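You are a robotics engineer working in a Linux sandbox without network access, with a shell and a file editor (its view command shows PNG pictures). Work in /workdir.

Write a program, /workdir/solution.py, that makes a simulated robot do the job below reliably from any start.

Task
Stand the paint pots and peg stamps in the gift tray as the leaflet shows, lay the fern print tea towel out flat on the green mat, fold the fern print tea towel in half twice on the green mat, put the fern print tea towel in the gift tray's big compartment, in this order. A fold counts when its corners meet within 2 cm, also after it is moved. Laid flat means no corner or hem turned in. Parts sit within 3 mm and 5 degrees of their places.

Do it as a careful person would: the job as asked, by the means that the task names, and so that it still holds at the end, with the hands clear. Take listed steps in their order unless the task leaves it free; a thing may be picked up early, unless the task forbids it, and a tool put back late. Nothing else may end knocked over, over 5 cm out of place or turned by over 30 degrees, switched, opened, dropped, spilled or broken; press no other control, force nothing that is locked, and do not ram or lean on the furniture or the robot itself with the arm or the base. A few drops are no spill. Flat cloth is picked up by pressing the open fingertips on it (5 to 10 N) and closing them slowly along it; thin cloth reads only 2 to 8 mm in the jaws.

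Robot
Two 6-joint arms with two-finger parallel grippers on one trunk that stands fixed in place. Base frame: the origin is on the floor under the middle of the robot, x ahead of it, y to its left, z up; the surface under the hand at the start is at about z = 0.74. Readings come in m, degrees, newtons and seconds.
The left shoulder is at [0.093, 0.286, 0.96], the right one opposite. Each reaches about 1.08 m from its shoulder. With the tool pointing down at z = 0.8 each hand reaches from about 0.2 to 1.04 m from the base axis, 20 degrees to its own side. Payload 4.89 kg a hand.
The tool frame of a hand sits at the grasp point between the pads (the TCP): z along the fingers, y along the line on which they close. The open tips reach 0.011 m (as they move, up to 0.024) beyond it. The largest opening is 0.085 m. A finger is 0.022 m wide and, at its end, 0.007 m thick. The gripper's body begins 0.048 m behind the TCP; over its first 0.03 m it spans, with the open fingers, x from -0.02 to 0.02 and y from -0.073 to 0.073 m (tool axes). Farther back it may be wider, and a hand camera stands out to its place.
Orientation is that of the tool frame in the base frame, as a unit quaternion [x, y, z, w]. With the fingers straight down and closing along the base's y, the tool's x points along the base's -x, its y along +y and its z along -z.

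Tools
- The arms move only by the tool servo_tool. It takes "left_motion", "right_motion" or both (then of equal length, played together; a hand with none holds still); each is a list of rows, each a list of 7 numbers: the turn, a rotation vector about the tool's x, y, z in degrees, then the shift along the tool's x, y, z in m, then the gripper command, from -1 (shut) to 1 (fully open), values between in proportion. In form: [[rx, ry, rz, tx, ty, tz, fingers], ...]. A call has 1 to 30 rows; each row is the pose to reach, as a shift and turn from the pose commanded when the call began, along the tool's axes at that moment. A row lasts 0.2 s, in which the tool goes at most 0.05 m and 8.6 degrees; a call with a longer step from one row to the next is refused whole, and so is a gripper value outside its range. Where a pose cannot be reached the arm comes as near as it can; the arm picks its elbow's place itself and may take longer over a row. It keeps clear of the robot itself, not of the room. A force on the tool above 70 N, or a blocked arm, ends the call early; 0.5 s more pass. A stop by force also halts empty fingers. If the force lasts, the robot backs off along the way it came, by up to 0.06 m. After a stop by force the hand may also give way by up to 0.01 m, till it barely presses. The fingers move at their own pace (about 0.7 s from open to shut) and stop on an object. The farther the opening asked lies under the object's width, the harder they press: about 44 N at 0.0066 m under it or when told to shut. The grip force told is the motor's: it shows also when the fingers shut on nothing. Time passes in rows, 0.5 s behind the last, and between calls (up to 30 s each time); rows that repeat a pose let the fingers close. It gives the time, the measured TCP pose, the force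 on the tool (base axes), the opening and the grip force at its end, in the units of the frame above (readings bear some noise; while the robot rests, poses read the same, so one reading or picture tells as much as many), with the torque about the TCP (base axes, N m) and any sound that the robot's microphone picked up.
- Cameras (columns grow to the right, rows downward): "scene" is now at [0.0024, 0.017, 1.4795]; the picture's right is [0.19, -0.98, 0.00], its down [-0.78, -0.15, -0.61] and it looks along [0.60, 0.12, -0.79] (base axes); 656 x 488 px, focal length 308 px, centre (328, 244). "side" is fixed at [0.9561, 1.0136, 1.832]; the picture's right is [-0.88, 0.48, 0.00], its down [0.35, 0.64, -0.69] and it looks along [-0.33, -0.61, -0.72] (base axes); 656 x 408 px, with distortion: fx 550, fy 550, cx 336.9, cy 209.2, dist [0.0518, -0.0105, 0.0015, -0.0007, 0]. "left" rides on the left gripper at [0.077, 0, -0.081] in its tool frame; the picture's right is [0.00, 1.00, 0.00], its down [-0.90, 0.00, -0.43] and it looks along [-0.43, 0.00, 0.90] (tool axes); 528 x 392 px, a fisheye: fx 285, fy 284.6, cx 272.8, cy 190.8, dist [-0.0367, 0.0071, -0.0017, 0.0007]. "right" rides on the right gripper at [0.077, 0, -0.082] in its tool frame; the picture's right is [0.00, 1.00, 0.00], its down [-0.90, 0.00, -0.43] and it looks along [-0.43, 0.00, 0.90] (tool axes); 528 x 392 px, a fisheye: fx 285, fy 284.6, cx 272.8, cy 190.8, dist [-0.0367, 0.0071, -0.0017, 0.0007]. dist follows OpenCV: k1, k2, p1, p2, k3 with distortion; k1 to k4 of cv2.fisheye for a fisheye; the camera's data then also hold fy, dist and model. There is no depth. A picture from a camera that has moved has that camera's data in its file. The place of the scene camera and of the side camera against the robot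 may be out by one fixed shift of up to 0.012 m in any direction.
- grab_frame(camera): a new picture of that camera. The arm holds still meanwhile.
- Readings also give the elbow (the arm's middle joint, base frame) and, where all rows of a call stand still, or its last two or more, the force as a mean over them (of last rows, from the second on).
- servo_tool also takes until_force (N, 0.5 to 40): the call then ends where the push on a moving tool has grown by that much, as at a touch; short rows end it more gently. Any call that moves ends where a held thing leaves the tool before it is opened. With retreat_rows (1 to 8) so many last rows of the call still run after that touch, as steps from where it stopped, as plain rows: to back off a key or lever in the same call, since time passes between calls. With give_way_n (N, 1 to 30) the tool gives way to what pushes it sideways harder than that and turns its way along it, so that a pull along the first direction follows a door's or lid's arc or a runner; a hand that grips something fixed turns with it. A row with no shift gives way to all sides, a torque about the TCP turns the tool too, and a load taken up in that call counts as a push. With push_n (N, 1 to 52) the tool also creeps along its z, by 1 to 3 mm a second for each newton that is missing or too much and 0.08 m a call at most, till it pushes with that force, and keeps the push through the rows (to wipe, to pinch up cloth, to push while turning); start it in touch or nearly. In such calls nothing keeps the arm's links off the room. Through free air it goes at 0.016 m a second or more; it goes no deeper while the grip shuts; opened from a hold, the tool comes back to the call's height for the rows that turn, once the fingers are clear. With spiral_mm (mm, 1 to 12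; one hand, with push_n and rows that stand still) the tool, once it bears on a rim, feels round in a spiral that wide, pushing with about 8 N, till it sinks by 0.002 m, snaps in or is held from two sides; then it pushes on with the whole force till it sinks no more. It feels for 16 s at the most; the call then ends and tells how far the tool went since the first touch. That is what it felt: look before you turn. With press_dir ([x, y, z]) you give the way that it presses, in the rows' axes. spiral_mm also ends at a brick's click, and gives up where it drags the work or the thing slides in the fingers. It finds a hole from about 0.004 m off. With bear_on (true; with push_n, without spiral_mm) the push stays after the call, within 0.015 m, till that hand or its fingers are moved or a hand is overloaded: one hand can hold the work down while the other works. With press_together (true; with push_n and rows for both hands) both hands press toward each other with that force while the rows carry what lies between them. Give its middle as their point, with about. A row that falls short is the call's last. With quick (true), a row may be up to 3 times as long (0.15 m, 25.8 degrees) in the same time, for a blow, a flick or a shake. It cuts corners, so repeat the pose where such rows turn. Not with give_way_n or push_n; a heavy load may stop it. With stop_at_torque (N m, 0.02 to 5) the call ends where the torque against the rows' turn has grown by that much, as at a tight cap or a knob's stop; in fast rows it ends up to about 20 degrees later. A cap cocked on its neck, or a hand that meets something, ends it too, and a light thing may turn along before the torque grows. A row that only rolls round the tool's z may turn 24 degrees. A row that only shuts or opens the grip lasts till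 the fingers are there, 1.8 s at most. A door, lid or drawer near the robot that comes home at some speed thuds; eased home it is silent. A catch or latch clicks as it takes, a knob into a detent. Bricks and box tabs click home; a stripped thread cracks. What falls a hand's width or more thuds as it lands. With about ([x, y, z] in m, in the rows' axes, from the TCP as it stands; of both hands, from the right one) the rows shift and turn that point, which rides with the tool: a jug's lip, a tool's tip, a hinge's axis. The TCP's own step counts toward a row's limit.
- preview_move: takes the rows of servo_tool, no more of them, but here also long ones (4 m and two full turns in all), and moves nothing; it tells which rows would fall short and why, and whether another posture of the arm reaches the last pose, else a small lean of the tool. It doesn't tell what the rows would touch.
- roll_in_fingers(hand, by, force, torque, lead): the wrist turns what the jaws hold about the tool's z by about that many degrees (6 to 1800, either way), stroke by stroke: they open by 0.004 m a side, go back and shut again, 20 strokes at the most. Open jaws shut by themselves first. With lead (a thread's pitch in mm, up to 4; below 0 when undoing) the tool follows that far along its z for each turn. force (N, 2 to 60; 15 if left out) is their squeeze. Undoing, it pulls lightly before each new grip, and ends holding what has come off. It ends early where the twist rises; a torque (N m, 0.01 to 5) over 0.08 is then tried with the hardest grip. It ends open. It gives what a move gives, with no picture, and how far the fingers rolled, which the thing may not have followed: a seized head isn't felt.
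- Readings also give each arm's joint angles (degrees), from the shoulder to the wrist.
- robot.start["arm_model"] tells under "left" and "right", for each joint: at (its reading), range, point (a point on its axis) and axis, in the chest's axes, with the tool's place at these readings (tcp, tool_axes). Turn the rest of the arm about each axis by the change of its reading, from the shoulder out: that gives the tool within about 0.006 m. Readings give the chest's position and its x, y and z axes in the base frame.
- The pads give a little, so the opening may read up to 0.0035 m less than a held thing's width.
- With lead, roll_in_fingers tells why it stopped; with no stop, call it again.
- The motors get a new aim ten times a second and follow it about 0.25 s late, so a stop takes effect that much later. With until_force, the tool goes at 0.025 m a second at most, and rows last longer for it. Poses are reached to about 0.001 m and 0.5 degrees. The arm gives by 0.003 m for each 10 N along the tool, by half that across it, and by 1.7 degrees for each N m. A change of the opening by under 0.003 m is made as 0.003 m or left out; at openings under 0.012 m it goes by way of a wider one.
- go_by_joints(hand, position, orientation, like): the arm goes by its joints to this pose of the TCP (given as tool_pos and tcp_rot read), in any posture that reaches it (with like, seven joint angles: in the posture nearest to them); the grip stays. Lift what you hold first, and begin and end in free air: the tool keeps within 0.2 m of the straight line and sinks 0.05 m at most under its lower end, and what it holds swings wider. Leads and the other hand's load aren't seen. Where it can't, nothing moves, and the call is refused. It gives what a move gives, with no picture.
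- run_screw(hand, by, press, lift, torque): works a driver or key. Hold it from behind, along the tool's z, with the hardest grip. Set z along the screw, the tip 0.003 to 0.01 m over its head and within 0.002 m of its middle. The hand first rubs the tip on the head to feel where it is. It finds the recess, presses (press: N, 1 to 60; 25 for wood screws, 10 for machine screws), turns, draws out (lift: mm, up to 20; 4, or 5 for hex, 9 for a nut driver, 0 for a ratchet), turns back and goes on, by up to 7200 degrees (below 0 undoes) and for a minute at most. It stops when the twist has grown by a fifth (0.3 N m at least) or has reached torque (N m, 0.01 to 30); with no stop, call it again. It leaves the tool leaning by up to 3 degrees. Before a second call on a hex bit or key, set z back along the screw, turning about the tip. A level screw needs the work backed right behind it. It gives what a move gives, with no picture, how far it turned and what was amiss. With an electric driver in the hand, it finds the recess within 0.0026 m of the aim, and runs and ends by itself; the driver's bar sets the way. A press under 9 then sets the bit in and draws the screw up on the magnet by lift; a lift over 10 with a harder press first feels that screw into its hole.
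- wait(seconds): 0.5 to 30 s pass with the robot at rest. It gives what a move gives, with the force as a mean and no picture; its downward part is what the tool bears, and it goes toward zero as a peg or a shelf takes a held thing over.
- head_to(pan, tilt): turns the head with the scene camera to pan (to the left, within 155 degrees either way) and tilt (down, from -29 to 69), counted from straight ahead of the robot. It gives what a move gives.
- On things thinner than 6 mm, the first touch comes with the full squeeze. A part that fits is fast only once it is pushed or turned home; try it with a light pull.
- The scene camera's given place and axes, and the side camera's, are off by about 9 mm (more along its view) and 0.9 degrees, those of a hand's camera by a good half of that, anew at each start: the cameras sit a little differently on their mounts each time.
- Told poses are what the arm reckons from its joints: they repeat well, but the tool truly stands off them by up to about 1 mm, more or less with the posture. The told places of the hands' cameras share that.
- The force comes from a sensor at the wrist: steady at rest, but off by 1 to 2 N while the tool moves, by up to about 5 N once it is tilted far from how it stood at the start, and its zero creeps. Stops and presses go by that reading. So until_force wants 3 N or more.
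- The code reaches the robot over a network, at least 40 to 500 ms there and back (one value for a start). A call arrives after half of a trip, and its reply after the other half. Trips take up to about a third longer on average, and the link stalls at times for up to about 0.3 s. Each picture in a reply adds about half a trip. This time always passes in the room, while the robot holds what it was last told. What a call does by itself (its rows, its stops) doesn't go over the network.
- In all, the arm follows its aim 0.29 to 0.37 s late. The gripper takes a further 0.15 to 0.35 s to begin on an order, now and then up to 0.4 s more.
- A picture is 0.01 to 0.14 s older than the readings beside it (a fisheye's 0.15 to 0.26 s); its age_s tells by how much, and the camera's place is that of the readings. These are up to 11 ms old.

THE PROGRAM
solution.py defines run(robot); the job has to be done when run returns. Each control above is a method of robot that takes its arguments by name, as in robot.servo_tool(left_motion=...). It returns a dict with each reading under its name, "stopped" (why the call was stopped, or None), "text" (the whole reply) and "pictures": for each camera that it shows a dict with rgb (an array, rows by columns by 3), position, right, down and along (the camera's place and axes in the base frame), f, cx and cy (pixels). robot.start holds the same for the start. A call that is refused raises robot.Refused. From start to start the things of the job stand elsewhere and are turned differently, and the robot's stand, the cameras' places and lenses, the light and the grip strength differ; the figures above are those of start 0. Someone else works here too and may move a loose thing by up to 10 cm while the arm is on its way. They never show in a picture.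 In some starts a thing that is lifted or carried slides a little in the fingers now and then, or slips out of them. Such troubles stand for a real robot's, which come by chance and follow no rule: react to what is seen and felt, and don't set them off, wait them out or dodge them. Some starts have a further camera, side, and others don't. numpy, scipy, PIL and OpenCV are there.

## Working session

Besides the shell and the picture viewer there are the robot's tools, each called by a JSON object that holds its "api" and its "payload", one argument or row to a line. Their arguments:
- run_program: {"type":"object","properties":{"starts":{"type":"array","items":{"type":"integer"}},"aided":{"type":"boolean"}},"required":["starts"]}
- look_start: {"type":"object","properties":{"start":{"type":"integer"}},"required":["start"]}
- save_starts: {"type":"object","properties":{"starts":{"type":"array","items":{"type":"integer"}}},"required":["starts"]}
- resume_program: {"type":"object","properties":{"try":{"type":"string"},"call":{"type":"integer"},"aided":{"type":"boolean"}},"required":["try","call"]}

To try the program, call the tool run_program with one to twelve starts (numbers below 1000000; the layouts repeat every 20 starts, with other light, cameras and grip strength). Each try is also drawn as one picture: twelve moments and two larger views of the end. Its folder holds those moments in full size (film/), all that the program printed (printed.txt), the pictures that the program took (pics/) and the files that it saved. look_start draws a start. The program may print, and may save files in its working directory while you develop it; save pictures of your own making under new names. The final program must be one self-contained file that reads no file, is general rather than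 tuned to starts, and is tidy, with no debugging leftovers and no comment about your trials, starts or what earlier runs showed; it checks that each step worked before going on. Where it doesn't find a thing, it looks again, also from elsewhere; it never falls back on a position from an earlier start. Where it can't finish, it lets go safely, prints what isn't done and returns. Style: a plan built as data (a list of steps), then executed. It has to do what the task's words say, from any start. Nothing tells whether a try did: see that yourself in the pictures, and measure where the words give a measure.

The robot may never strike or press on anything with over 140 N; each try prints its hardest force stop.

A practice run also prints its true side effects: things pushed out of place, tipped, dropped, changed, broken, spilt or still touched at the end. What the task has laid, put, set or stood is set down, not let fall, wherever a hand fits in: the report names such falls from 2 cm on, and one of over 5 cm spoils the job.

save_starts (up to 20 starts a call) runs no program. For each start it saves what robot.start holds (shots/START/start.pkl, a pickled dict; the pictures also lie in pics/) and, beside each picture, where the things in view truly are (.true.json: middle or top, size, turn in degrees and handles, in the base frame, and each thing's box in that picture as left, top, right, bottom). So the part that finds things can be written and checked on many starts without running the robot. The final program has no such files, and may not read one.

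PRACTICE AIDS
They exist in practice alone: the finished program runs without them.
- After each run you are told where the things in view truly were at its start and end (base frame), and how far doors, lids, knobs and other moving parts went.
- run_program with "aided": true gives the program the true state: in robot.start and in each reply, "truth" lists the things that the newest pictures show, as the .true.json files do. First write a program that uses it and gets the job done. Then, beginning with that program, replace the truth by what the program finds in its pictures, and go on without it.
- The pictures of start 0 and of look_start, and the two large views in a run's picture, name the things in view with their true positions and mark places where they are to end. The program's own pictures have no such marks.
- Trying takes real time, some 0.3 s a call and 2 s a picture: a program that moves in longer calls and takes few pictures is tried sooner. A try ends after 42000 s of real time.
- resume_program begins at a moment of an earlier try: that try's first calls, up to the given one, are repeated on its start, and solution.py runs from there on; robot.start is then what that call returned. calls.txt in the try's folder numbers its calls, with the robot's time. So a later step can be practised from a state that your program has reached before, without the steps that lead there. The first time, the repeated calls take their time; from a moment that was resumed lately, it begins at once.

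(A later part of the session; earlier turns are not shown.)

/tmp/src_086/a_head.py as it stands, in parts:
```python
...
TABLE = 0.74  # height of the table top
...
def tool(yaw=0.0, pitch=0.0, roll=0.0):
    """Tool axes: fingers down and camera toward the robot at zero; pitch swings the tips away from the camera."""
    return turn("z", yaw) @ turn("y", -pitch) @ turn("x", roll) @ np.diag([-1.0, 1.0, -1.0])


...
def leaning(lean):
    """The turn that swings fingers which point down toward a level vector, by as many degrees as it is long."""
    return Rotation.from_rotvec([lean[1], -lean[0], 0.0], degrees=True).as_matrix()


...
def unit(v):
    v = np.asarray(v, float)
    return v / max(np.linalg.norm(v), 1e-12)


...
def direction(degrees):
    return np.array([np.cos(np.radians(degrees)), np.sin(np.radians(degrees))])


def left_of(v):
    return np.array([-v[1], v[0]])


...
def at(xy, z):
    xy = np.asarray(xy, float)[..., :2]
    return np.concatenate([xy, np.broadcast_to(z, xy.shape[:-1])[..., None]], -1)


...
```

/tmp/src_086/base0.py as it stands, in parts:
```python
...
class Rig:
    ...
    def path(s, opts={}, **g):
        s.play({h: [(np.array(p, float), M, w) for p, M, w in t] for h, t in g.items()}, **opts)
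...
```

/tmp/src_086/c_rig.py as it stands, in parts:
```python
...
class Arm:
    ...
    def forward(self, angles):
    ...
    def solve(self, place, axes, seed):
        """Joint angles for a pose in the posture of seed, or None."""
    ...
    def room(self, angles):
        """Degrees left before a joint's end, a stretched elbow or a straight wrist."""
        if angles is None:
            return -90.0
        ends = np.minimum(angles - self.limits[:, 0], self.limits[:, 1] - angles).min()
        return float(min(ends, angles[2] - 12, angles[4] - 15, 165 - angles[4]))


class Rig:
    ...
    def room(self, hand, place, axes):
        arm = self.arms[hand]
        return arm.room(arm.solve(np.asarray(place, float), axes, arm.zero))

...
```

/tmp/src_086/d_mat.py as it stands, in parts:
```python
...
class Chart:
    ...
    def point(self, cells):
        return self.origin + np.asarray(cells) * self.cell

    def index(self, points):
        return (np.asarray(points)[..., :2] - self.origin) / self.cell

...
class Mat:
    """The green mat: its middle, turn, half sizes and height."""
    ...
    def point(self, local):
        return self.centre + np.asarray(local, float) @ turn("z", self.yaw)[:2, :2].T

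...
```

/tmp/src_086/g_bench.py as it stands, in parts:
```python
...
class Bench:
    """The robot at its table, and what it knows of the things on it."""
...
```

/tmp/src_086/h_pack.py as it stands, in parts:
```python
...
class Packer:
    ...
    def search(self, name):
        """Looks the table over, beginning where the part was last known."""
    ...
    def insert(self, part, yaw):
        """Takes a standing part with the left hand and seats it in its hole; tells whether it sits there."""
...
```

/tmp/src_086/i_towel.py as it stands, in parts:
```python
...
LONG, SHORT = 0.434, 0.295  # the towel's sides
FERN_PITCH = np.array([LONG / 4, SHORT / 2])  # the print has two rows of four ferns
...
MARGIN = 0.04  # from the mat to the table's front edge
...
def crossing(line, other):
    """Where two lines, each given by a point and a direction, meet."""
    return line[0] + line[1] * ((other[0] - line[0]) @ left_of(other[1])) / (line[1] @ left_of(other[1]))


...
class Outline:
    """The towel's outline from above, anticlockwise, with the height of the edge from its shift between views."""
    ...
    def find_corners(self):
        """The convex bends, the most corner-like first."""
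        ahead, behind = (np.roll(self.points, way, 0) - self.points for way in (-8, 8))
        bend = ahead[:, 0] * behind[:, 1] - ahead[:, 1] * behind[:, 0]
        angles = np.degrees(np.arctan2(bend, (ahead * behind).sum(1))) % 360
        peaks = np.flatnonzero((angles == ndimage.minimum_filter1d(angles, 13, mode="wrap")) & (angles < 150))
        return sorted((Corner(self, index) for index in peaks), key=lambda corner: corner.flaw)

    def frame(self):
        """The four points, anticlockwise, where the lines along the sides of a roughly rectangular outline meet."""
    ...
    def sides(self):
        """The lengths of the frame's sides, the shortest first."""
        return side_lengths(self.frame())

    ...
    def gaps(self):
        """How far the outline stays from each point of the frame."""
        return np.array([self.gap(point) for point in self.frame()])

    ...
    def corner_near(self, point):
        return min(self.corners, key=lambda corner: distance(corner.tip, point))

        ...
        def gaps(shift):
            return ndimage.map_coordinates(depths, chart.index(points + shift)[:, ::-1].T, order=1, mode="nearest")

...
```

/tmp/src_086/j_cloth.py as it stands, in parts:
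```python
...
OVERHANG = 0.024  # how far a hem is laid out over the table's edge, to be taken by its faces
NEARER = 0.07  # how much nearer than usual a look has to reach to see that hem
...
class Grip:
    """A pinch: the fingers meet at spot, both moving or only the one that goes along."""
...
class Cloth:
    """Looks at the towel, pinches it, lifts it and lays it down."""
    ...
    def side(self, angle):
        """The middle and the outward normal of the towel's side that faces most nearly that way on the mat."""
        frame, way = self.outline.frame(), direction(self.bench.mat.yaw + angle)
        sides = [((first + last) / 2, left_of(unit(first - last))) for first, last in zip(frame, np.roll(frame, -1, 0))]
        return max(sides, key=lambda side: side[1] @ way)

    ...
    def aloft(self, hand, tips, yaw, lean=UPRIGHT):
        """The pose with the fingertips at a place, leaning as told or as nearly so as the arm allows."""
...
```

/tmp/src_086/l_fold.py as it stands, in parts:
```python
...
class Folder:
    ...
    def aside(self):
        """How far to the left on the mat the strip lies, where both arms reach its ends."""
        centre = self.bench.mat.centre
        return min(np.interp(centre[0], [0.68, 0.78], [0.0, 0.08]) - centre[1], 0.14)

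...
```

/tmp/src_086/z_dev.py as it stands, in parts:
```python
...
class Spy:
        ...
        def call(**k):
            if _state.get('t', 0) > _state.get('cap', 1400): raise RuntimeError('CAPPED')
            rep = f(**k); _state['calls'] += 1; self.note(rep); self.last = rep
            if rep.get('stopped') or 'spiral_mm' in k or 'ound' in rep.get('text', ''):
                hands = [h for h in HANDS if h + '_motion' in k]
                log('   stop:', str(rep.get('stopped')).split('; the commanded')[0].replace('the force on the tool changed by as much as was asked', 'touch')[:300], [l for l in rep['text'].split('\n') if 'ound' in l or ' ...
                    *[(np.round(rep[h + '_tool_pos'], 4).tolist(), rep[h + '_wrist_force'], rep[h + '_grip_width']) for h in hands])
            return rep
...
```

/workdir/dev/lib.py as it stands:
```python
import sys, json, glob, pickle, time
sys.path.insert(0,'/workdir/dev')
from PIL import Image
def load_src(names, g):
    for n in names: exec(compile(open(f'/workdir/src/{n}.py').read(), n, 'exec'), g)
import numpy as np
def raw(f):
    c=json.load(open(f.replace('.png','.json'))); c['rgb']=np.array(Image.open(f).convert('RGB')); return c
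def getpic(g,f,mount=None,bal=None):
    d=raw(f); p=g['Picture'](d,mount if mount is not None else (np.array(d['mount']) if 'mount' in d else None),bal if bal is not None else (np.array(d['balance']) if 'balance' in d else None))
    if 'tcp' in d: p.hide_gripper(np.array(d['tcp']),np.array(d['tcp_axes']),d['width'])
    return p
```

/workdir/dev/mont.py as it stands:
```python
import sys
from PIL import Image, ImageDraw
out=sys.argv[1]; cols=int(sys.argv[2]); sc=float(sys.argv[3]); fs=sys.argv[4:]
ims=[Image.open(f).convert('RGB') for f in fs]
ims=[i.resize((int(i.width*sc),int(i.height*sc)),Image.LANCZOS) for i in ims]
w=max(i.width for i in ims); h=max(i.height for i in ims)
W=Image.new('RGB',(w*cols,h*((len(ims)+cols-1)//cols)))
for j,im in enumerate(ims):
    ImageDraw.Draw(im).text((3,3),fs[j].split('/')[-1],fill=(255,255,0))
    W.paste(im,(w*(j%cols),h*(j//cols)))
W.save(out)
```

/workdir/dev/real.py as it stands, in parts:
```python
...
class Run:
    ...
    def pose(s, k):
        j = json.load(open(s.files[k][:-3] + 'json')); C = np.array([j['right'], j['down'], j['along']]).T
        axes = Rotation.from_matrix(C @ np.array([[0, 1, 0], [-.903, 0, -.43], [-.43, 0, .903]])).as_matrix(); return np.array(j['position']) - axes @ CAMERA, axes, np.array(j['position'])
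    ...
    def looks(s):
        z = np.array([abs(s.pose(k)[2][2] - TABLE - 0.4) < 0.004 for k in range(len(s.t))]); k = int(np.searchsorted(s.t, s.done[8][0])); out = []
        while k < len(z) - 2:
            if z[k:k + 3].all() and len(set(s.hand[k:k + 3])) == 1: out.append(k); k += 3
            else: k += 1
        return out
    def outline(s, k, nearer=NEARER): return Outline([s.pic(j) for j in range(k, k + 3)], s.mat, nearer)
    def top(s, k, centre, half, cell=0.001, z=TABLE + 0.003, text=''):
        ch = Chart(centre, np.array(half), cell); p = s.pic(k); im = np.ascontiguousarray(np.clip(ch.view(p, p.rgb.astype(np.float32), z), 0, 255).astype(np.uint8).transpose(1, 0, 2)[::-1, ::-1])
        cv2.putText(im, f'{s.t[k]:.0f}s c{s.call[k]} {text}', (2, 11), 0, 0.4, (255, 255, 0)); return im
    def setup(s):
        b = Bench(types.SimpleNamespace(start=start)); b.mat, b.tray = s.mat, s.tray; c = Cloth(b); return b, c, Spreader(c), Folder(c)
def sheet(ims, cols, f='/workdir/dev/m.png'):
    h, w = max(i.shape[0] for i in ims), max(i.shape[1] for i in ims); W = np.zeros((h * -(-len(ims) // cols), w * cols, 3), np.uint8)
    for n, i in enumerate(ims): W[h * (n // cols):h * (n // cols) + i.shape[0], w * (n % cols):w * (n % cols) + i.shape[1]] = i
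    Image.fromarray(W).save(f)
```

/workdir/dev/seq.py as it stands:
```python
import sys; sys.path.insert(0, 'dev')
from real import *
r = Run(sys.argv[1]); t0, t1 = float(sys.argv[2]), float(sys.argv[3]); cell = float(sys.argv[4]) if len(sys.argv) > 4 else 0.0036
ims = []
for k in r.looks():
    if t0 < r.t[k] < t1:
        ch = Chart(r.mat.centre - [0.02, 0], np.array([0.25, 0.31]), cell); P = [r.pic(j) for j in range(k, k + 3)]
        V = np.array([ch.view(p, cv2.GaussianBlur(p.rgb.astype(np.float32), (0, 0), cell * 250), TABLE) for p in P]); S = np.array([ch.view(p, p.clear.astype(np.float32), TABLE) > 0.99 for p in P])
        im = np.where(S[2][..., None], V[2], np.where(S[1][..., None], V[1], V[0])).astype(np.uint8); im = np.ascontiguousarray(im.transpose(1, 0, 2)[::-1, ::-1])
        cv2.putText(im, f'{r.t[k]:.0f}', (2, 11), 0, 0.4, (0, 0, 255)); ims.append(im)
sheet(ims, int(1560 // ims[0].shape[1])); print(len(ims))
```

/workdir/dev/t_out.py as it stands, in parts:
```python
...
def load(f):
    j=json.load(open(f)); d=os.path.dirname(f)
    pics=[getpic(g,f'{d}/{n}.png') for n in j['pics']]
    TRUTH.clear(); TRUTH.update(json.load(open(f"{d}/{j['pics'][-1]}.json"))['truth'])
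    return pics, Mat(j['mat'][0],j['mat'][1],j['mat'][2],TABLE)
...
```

View /workdir/dev/m.png

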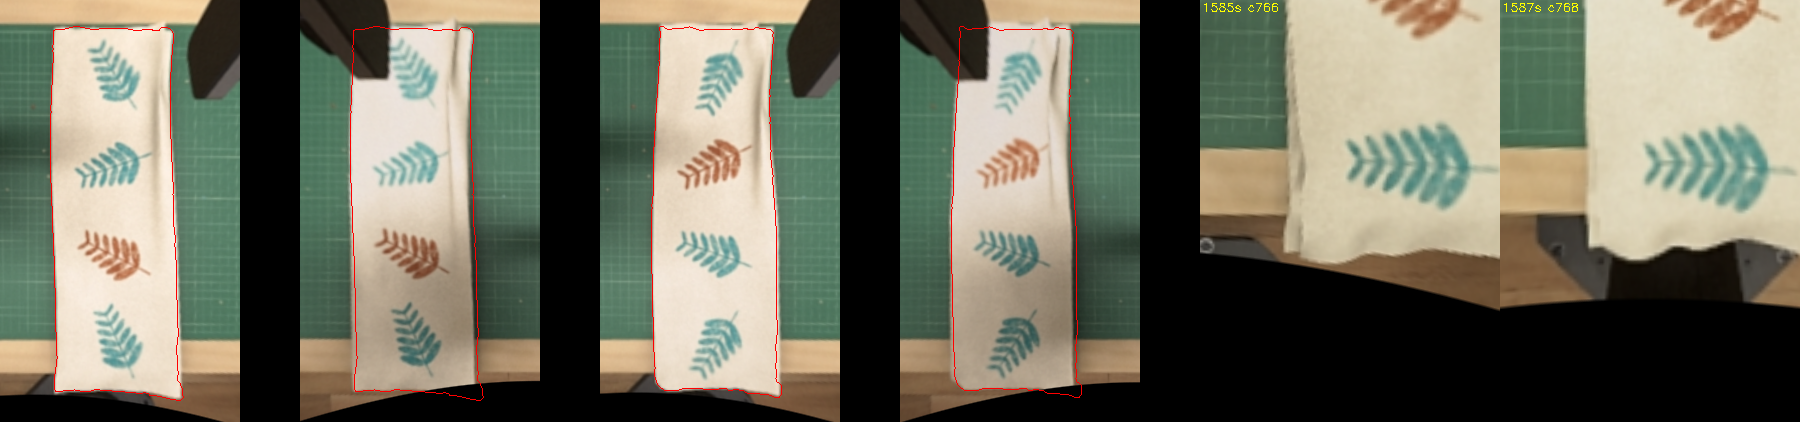

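```bash
cd /workdir; grep -n "pitch" src/[j-l]_*.py | cut -c1-150; cat > /tmp/b.py <<'E'
import sys; sys.path.insert(0, 'dev')
from real import *
r = Run('runs/086_start123'); b, c, s, f = r.setup()
for cen in ((0.675, -0.03), (0.725, -0.03), (0.725, -0.08), (0.775, 0.07), (0.775, -0.03), (0.775, -0.08)):
    mat = b.mat; mat.centre = np.array(cen); edge = -mat.half[0] - MARGIN; depth = 0.1125; aside = f.aside() - 0.055
    lean = np.interp(cen[0], [0.68, 0.76], [12.5, 0.0]) * direction(90); out = ''
    c.held = {'left': Grip([0, 0], [1, 0], [0, 1])}
    for dx, to_go, h, ln in ((0, 0.177, depth + 0.045, lean), (0, 0.08, depth - 0.014, lean), (0, 0.022, 0.036, lean), (0, 0.004, 0.018, lean), (-OVERHANG, 0, 0.014, 0.6 * lean + 17 * direction(90))):
        tips = at(mat.point([edge + LONG - 0.011 + dx, aside + to_go]), TABLE + h); p, a = c.aloft('left', tips, 0.0, ln)
        least = next(sl for sl in range(0, 60) if b.rig.room('left', tips - 0.0235 * (A := leaning([sl, 0]) @ leaning(ln) @ tool(0))[:, 2], A) > 3)
        out += f" {np.degrees(np.arctan2(a[0, 2], -a[2, 2])):.0f}({least})"
    print(cen, out)
E
python /tmp/b.py; for s in $(seq 0 19); do python - <<E
import json,glob
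T=[json.load(open(f)) for f in glob.glob('/workdir/shots/$s/pics/*.true.json')]
import itertools
m=[t for j in T for t in (j if isinstance(j,list) else j.get('things',[])) if 'mat' in t.get('name','')]
print($s, (m[0].get('top') or m[0].get('centre'))[:2] if m else T[0].keys(), end='; ')
E
done
```

```text
src/j_cloth.py:17:    def __init__(self, spot, along, inward, centred=False, yaw=0.0, span=SPAN, pitch=0.0):
src/j_cloth.py:19:        self.centred, self.yaw, self.span, self.pitch = centred, yaw, span, pitch
src/j_cloth.py:102:        for pitch in grip.pitch + np.array([0, 8, -8, 16, -16, 24, -24]):
src/j_cloth.py:103:            for axes in (tool(yaw, pitch), tool(wrap(yaw + 180), pitch)):
src/j_cloth.py:114:            axes = leaning([slant, 0]) @ leaning(lean) @ tool(yaw, self.held[hand].pitch)
(0.675, -0.03)  6(0) 12(5) 18(11) 18(13) 24(19)
(0.725, -0.03)  6(3) 12(8) 18(13) 18(15) 24(20)
(0.725, -0.08)  6(3) 12(8) 18(13) 18(15) 24(20)
(0.775, 0.07)  12(9) 18(13) 24(17) 24(19) 30(24)
(0.775, -0.03)  12(9) 18(13) 24(17) 24(19) 30(24)
(0.775, -0.08)  12(10) 18(14) 24(19) 24(21) 36(27)
0 [0.575, 0.07]; 1 [0.775, -0.08]; 2 [0.725, 0.07]; 3 [0.775, -0.03]; 4 [0.575, 0.07]; 5 [0.675, 0.07]; 6 [0.775, 0.02]; 7 [0.675, 0.07]; 8 [0.775, -0.03]; 9 [0.725, -0.03]; 10 [0.625, 0.07]; 11 [0.725, 0.07]; 12 [0.675, -0.03]; 13 [0.575, -0.03]; 14 [0.775, 0.02]; 15 [0.575, 0.07]; 16 [0.675, -0.03]; 17 [0.725, 0.07]; 18 [0.675, -0.08]; 19 [0.725, -0.03]; 
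```

```bash
cd /workdir; for d in runs/086_*; do echo -n "$(stat -c %y $d/pics/$(ls -t $d/pics | head -1) | cut -c12-16) "; done; echo; python dev/seq.py runs/086_start135 480 1520 0.0028; cat > /tmp/b.py <<'E'
import sys; sys.path.insert(0, 'dev')
from real import *
for d in sorted(glob.glob('runs/086_*')):
    if '124' in d: continue
    r = Run(d)
    for t in [t for t, w in r.done if 'flat' in w]:
        k = [k for k in r.looks() if r.t[k] < t][-1]; o = r.outline(k, 0); print(d[-3:], f"{o.area / LONG / SHORT:.3f}", o.sides() * 1000, o.gaps() * 1000, np.array([o.corner_near(p).height for p in o.frame()]) * 1000)
E
python /tmp/b.py
```

```text
00:00 00:00 00:00 00:00 00:00 00:00 00:00 00:00 00:00 00:00 00:00 00:00 
25
120 1.002 [293. 294. 435. 438.] [3. 1. 3. 2.] [4. 4. 3. 4.]
121 1.007 [294. 295. 435. 441.] [3. 1. 2. 3.] [1. 6. 4. 2.]
123 1.013 [295. 298. 436. 439.] [3. 1. 4. 5.] [2. 4. 1. 4.]
123 1.008 [295. 297. 435. 437.] [4. 3. 4. 3.] [ 6.  4. 18.  3.]
127 1.020 [297. 301. 437. 437.] [1. 1. 4. 4.] [7. 3. 1. 3.]
129 1.013 [296. 297. 437. 439.] [2. 5. 3. 2.] [3. 6. 4. 5.]
130 1.008 [291. 297. 437. 439.] [2. 3. 2. 2.] [1. 5. 1. 1.]
132 1.007 [294. 297. 435. 437.] [2. 3. 2. 4.] [4. 5. 4. 4.]
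133 1.013 [294. 297. 437. 438.] [1. 1. 1. 2.] [2. 3. 1. 1.]
135 1.010 [291. 300. 438. 438.] [4. 2. 4. 3.] [4. 2. 6. 6.]
136 1.015 [296. 298. 436. 438.] [1. 1. 3. 2.] [7. 5. 2. 3.]
138 1.009 [295. 298. 435. 437.] [1. 6. 1. 2.] [4. 6. 0. 4.]
```

View /workdir/dev/m.png

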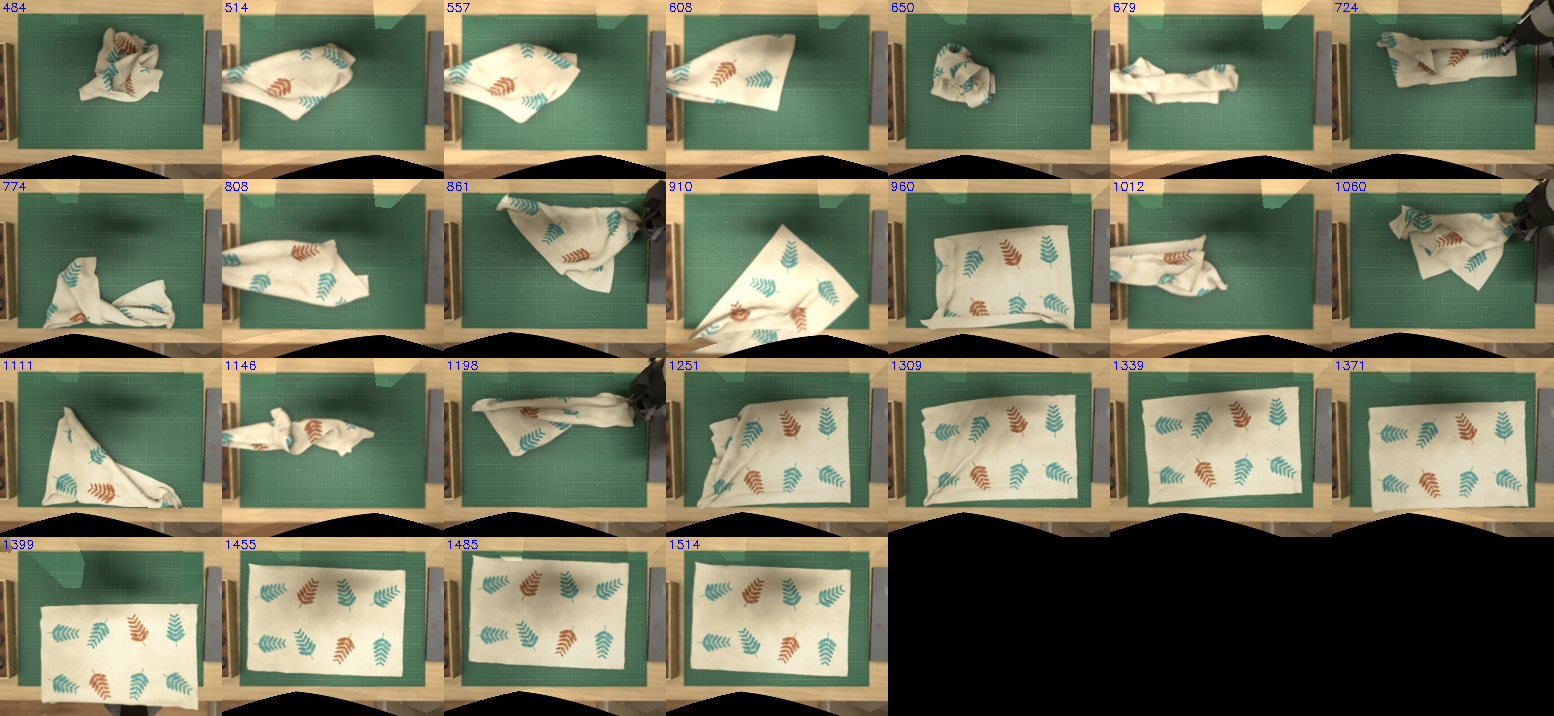

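```bash
cd /workdir; cat > /tmp/b.py <<'E'
import sys; sys.path.insert(0, 'dev')
from real import *
r = Run('runs/086_start135'); k = r.call.index(764); o = r.outline(k); F = o.frame(); fl = max(F, key=lambda p: p[0] + p[1]); ims = []
def en(im): 
    return np.clip((im.astype(float) - 90) * 1.55, 0, 255).astype(np.uint8)
for j in (k + 1, k + 2): ims.append(en(r.top(j, fl - [0.07, 0.03], [0.1, 0.07], 0.0005)))
k2 = r.call.index(785); o = r.outline(k2); fl = max(o.frame(), key=lambda p: p[0] + p[1])
for j in (k + 3, k + 4, k2, k2 + 1): ims.append(en(r.top(j, fl - [0.07, 0.03], [0.1, 0.07], 0.0005)))
sheet(ims, 6)
E
python /tmp/b.py
```

```text
(no output)
```

View /workdir/dev/m.png

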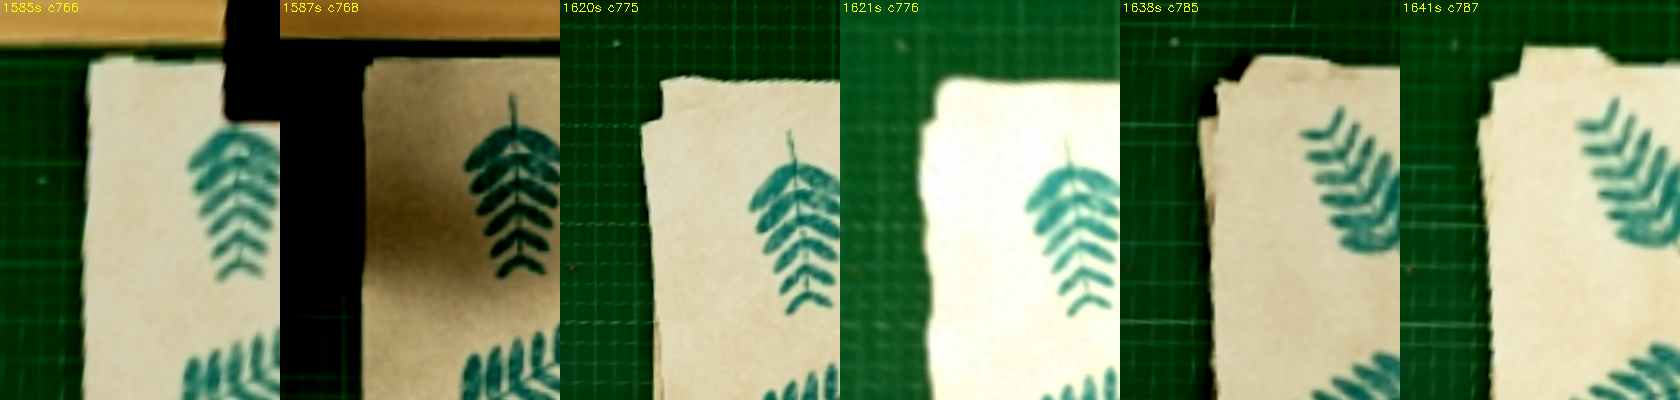

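```bash
cd /workdir; cat > /tmp/c.py <<'E'
import sys, re; sys.path.insert(0, 'dev')
from real import *
rows = []
for d in sorted(glob.glob('runs/06[8]_*') + glob.glob('runs/07[34]_*') + glob.glob('runs/085_*')):
    last = None; order = None
    for l in open(d + '/log.txt'):
        m = re.search(r'\] (o\d\d) area', l)
        if m: last = m.group(1)
        if '] FOLD' not in l: continue
        C = np.array(re.findall(r'[abcd]\((-?\d+),(-?\d+),(-?\d+)\)', l), float)
        if len(C) != 4: continue
        if np.linalg.norm(C[:, None] - C, axis=2).max() > 300:
            if last is None: continue
            j = json.load(open(f'{d}/{last}.json')); mat = Mat(*j['mat'], TABLE); o = Outline([getpic(g, f'{d}/{p}.png') for p in j['pics']], mat, NEARER); order = np.argsort(C[:, 0]); S = C; last = None
        elif order is not None:
            b = Bench(types.SimpleNamespace(start=start)); b.mat = mat; c = Cloth(b); c.outline = o
            (far, fo), (left, outward), (right, inward) = c.side(0), c.side(90), c.side(-90); way = left_of(unit(inward - outward))
            near = lambda p: o.points[np.linalg.norm(o.points - p, axis=1).argsort()[:8]].mean(0)
            ends = [near(left + s * 0.185 * left_of(outward)) for s in (1, -1)]; hw = unit(ends[1] - ends[0])
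            fl = near(crossing((far, left_of(fo)), (left - 0.02 * outward, way)))
            err = C[order[:2]].mean(0) - C[order[2:]].mean(0); hem = np.linalg.norm(S[order[:2]].mean(0) - S[order[2:]].mean(0))
            rows.append([err[0], err[1], (far - fl) @ way * 1000, (way - hw)[1] * 434, (way + left_of(outward))[1] * 434, far[0] * 1000 - S[order[2:], 0].mean(), hem, (far[0] - mat.centre[0] + 0.23) * 1000, mat.centre[0] * 1000]); order = None
R = np.array(rows); np.set_printoptions(precision=2); print(len(R), R.mean(0), R.std(0)); print(np.corrcoef(R.T)[:2])
for y, x in ((0, 2), (0, 5), (0, 6), (1, 3), (1, 4)): print(y, x, np.polyfit(R[:, x] - R[:, x].mean() * (x == 6), R[:, y], 1))
E
python /tmp/c.py
```

```text
32 [  2.14  -0.56  -0.    -0.01  -0.49   1.72 432.93 414.75 693.66] [ 4.18  3.57  1.58  3.19  3.47  1.93  1.79  2.67 72.57]
[[ 1.   -0.44  0.44 -0.3  -0.08  0.57  0.17  0.56 -0.18]
 [-0.44  1.   -0.36  0.48  0.25 -0.46  0.2  -0.17  0.27]]
0 2 [1.17 2.15]
0 5 [1.23 0.02]
0 6 [0.41 2.14]
1 3 [ 0.53 -0.56]
1 4 [ 0.26 -0.44]
```

```bash
cd /workdir; python dev/mont.py dev/m.png 5 0.47 $(for s in $(seq 0 19); do ls shots/$s/pics/*scene.png; done); cat > /tmp/b.py <<'E'
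import sys; sys.path.insert(0, 'dev')
from real import *
r = Run('runs/086_start124'); b, c, s, f = r.setup(); arm = b.rig.arms['right']
for k in range(len(r.t)):
    if 160 < r.t[k] < 190 and r.hand[k] == 'right':
        p, a, _ = r.pose(k); q = arm.solve(p, a, arm.zero); _, _, J, Ln = arm.forward(q); print(r.t[k], p * 1000, (J[2:] * 1000).round().astype(int).tolist(), (Ln[2:5, 1]).round(2).tolist())
print(arm.points * 1000, arm.axes.round(2).tolist())
E
python /tmp/b.py
```

```text
163.1 [ 612. -412.  828.] [[220, -451, 1352], [485, -513, 1070], [514, -389, 1070], [612, -412, 970]] [0.97, -0.97, 0.23]
168.1 [ 618. -424.  887.] [[188, -445, 1365], [492, -523, 1130], [523, -400, 1130], [619, -424, 1029]] [0.97, -0.97, 0.25]
175.8 [ 523. -429.  999.] [[87, -421, 1384], [443, -523, 1255], [478, -401, 1255], [552, -429, 1138]] [0.96, -0.96, 0.27]
177.2 [ 585. -435. 1000.] [[146, -436, 1376], [507, -532, 1257], [540, -409, 1257], [614, -435, 1139]] [0.97, -0.97, 0.25]
181.2 [ 589. -421.  994.] [[148, -435, 1376], [509, -524, 1250], [539, -401, 1250], [616, -423, 1133]] [0.97, -0.97, 0.24]
185.9 [ 523. -429.  999.] [[89, -421, 1384], [444, -524, 1255], [480, -402, 1256], [553, -429, 1138]] [0.96, -0.96, 0.27]
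187.3 [ 579. -435. 1000.] [[142, -435, 1377], [502, -532, 1257], [535, -409, 1257], [609, -435, 1139]] [0.97, -0.97, 0.26]
[[  60. -420.    0.]
 [  13. -290.    0.]
 [ 183. -368.  404.]
 [ 536. -242.  289.]
 [ 493. -122.  289.]
 [ 587.  -89.  189.]] [[0.0, 0.0, 1.0], [-0.34, 0.94, 0.0], [-0.34, 0.94, 0.0], [0.34, -0.94, 0.0], [-0.94, -0.34, -0.0], [0.0, 0.0, -1.0]]
```

View /workdir/dev/m.png

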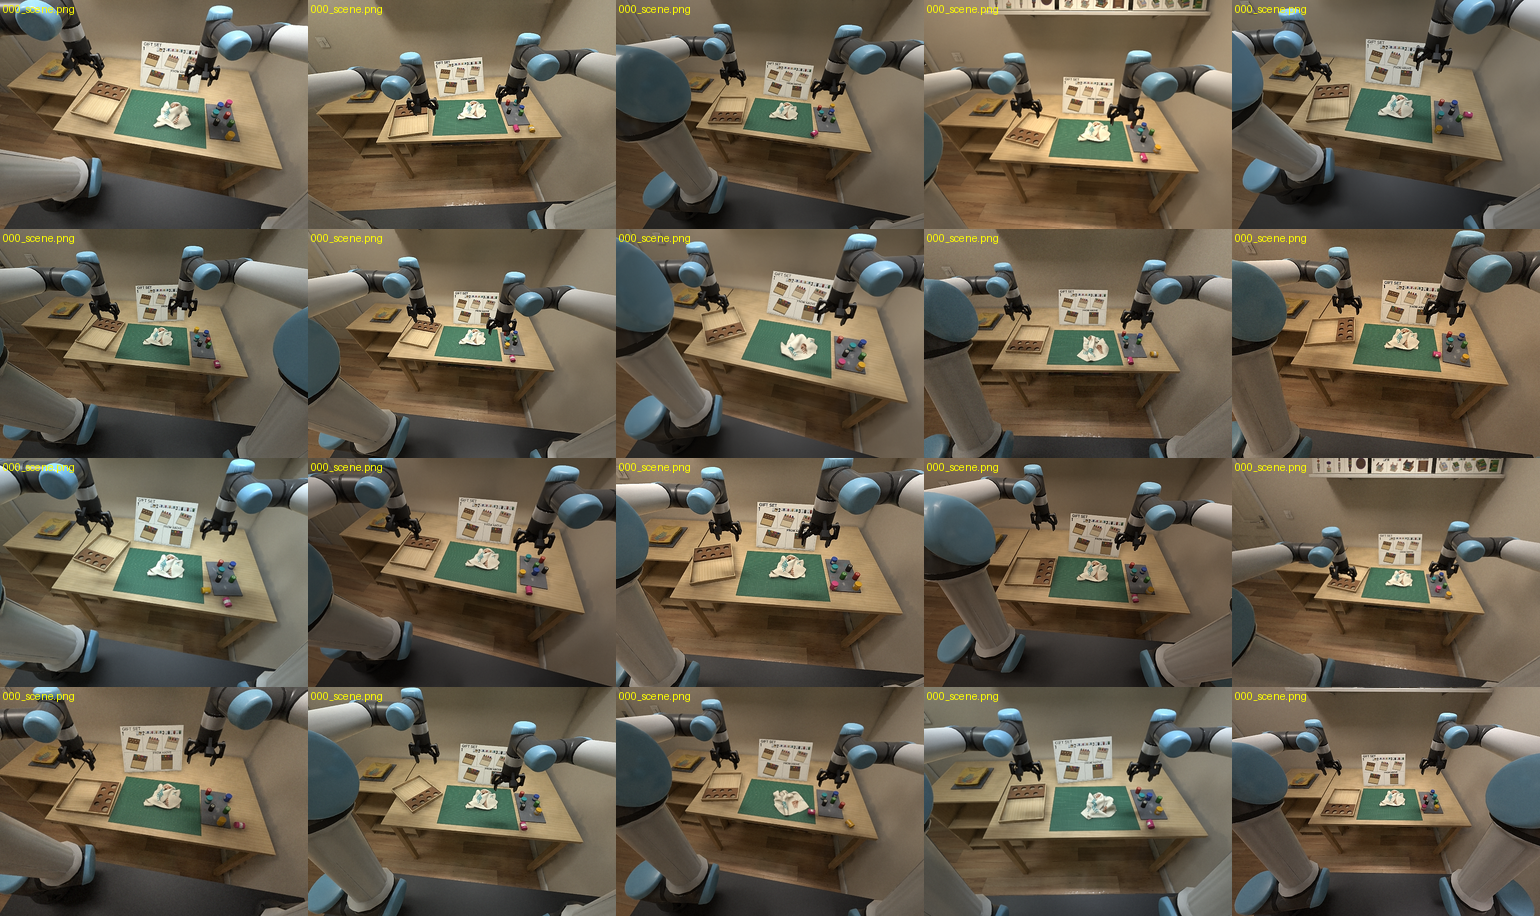

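```bash
cd /workdir; cat > dev/cache.py <<'E'
import sys, re; sys.path.insert(0, 'dev')
from real import *
def slim(o): return {k: v for k, v in o.__dict__.items() if k in ('points', 'heights', 'area', 'centre', 'ferns')}
def fat(s):
    o = Outline.__new__(Outline); o.__dict__.update(s); o.corners = o.find_corners(); return o
def folds_of(d):
    f = '/tmp/folds_' + os.path.basename(d) + '.pkl'
    if not os.path.exists(f):
        out = []; seen = []; fresh = False
        def load(n):
            j = json.load(open(f'{d}/{n}.json')); return slim(Outline([getpic(g, f'{d}/{p}.png') for p in j['pics']], Mat(*j['mat'], TABLE), NEARER))
        cur = None
        for l in open(d + '/log.txt'):
            m = re.search(r'\] (o\d\d) area', l)
            if m: seen.append(m.group(1)); fresh = True
            if '] FOLD' not in l or not fresh: continue
            C = np.array(re.findall(r'[abcd]\((-?\d+),(-?\d+),(-?\d+)\)', l), float); fresh = False
            if len(C) != 4: continue
            if np.linalg.norm(C[:, None] - C, axis=2).max() > 300: cur = dict(name=d[6:].replace('_start', '/'), flat=load(seen[-2]), strip=load(seen[-1]), S=C)
            elif cur: out.append(dict(cur, quarter=load(seen[-1]), Q=C)); cur = None
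        pickle.dump(out, open(f, 'wb'))
    return [{k: fat(v) if isinstance(v, dict) else v for k, v in c.items()} for c in pickle.load(open(f, 'rb'))]
def cases(*pats): return [c for p in pats for d in sorted(glob.glob('runs/' + p)) for c in folds_of(d)]
E
cat > /tmp/c.py <<'E'
import sys; sys.path.insert(0, 'dev')
from cache import *
def fern(o, k):
    F = o.frame(); u, v = sorted((F[k - 1] - F[k], F[k - 3] - F[k]), key=np.linalg.norm, reverse=True); L = (o.ferns - F[k]) @ np.array([unit(u), unit(v)]).T
    c = FERN_PITCH / 2
    for _ in range(3): P = L[np.linalg.norm(L - c, axis=1) < 0.052]; c = P.mean(0)
    return c * 1000
R = []
for c in cases('068_*', '07[34]_*', '085_*'):
    fl, q = c['flat'], c['quarter']; a = fern(fl, np.argmax(fl.frame() @ [1, -1])); k = np.argmax(q.frame() @ [1, 1]); b = fern(q, k); Q = c['Q']; S = c['S']
    near = np.argsort(S[:, 0])[:2]; top = near[np.argmin(S[near, 2])]; true = Q[:, :2].max(0) - Q[top, :2]
    R.append([*(b - a), *true]); print(c['name'], a - FERN_PITCH * 500, b - a, true, f"g{q.gaps().max() * 1000:.0f} ={np.linalg.norm(Q[:, None] - Q, axis=2).max():.0f}", end=' ;' if len(R) % 2 else '\n')
R = np.array(R); print((R[:, :2] - R[:, 2:]).mean(0).round(1).tolist(), (R[:, :2] - R[:, 2:]).std(0).round(1).tolist())
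E
time python /tmp/c.py | sed 's/\. / /g; s/\.\]/]/g; s/  */ /g'
```

```text
68/61 [5 5] [4 3] [0 7] g4 =9 ;68/63 [6 4] [ 1 -0] [0 7] g4 =10
68/64 [7 2] [ 2 11] [ 0 11] g11 =14 ;68/66 [9 3] [0 5] [0 7] g5 =14
68/67 [8 1] [4 5] [5 0] g6 =16 ;68/70 [9 3] [ 0 11] [ 0 15] g9 =19
73/81 [4 3] [10 8] [ 7 13] g5 =15 ;73/83 [9 6] [0 0] [ 1 10] g7 =14
73/84 [12 2] [-2 7] [2 9] g6 =14 ;73/87 [8 2] [4 7] [5 7] g6 =12
73/89 [8 3] [4 5] [8 8] g5 =10 ;73/95 [4 7] [5 2] [4 6] g6 =13
73/98 [3 2] [7 7] [10 19] g6 =24 ;74/83 [11 7] [4 5] [10 4] g8 =24
74/84 [13 6] [-6 0] [0 7] g4 =10 ;74/87 [5 2] [2 9] [0 4] g6 =12
74/89 [8 1] [-0 5] [3 5] g5 =11 ;74/90 [7 4] [1 3] [2 7] g4 =11
74/95 [5 5] [4 1] [3 5] g10 =7 ;74/96 [ 9 -0] [1 6] [4 6] g5 =15
74/98 [9 7] [-0 -3] [2 7] g7 =9 ;85/100 [7 2] [-1 5] [3 9] g4 =18
85/101 [11 2] [-5 2] [0 4] g4 =13 ;85/102 [8 3] [-1 4] [0 7] g5 =14
85/105 [8 3] [4 4] [5 7] g5 =11 ;85/106 [14 8] [-2 -1] [4 9] g8 =17
85/108 [10 5] [8 2] [10 8] g8 =18 ;85/111 [8 3] [-1 4] [2 5] g4 =11
85/112 [11 4] [-4 2] [14 15] g5 =21 ;85/114 [6 2] [5 7] [7 8] g5 =11
85/117 [10 4] [ 2 10] [ 0 14] g6 =17 ;85/119 [8 2] [4 9] [7 7] g6 =10
[-2.0, -3.5] [3.8, 4.2]
real	0m44.107s
user	0m39.664s
sys	0m4.896s
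```

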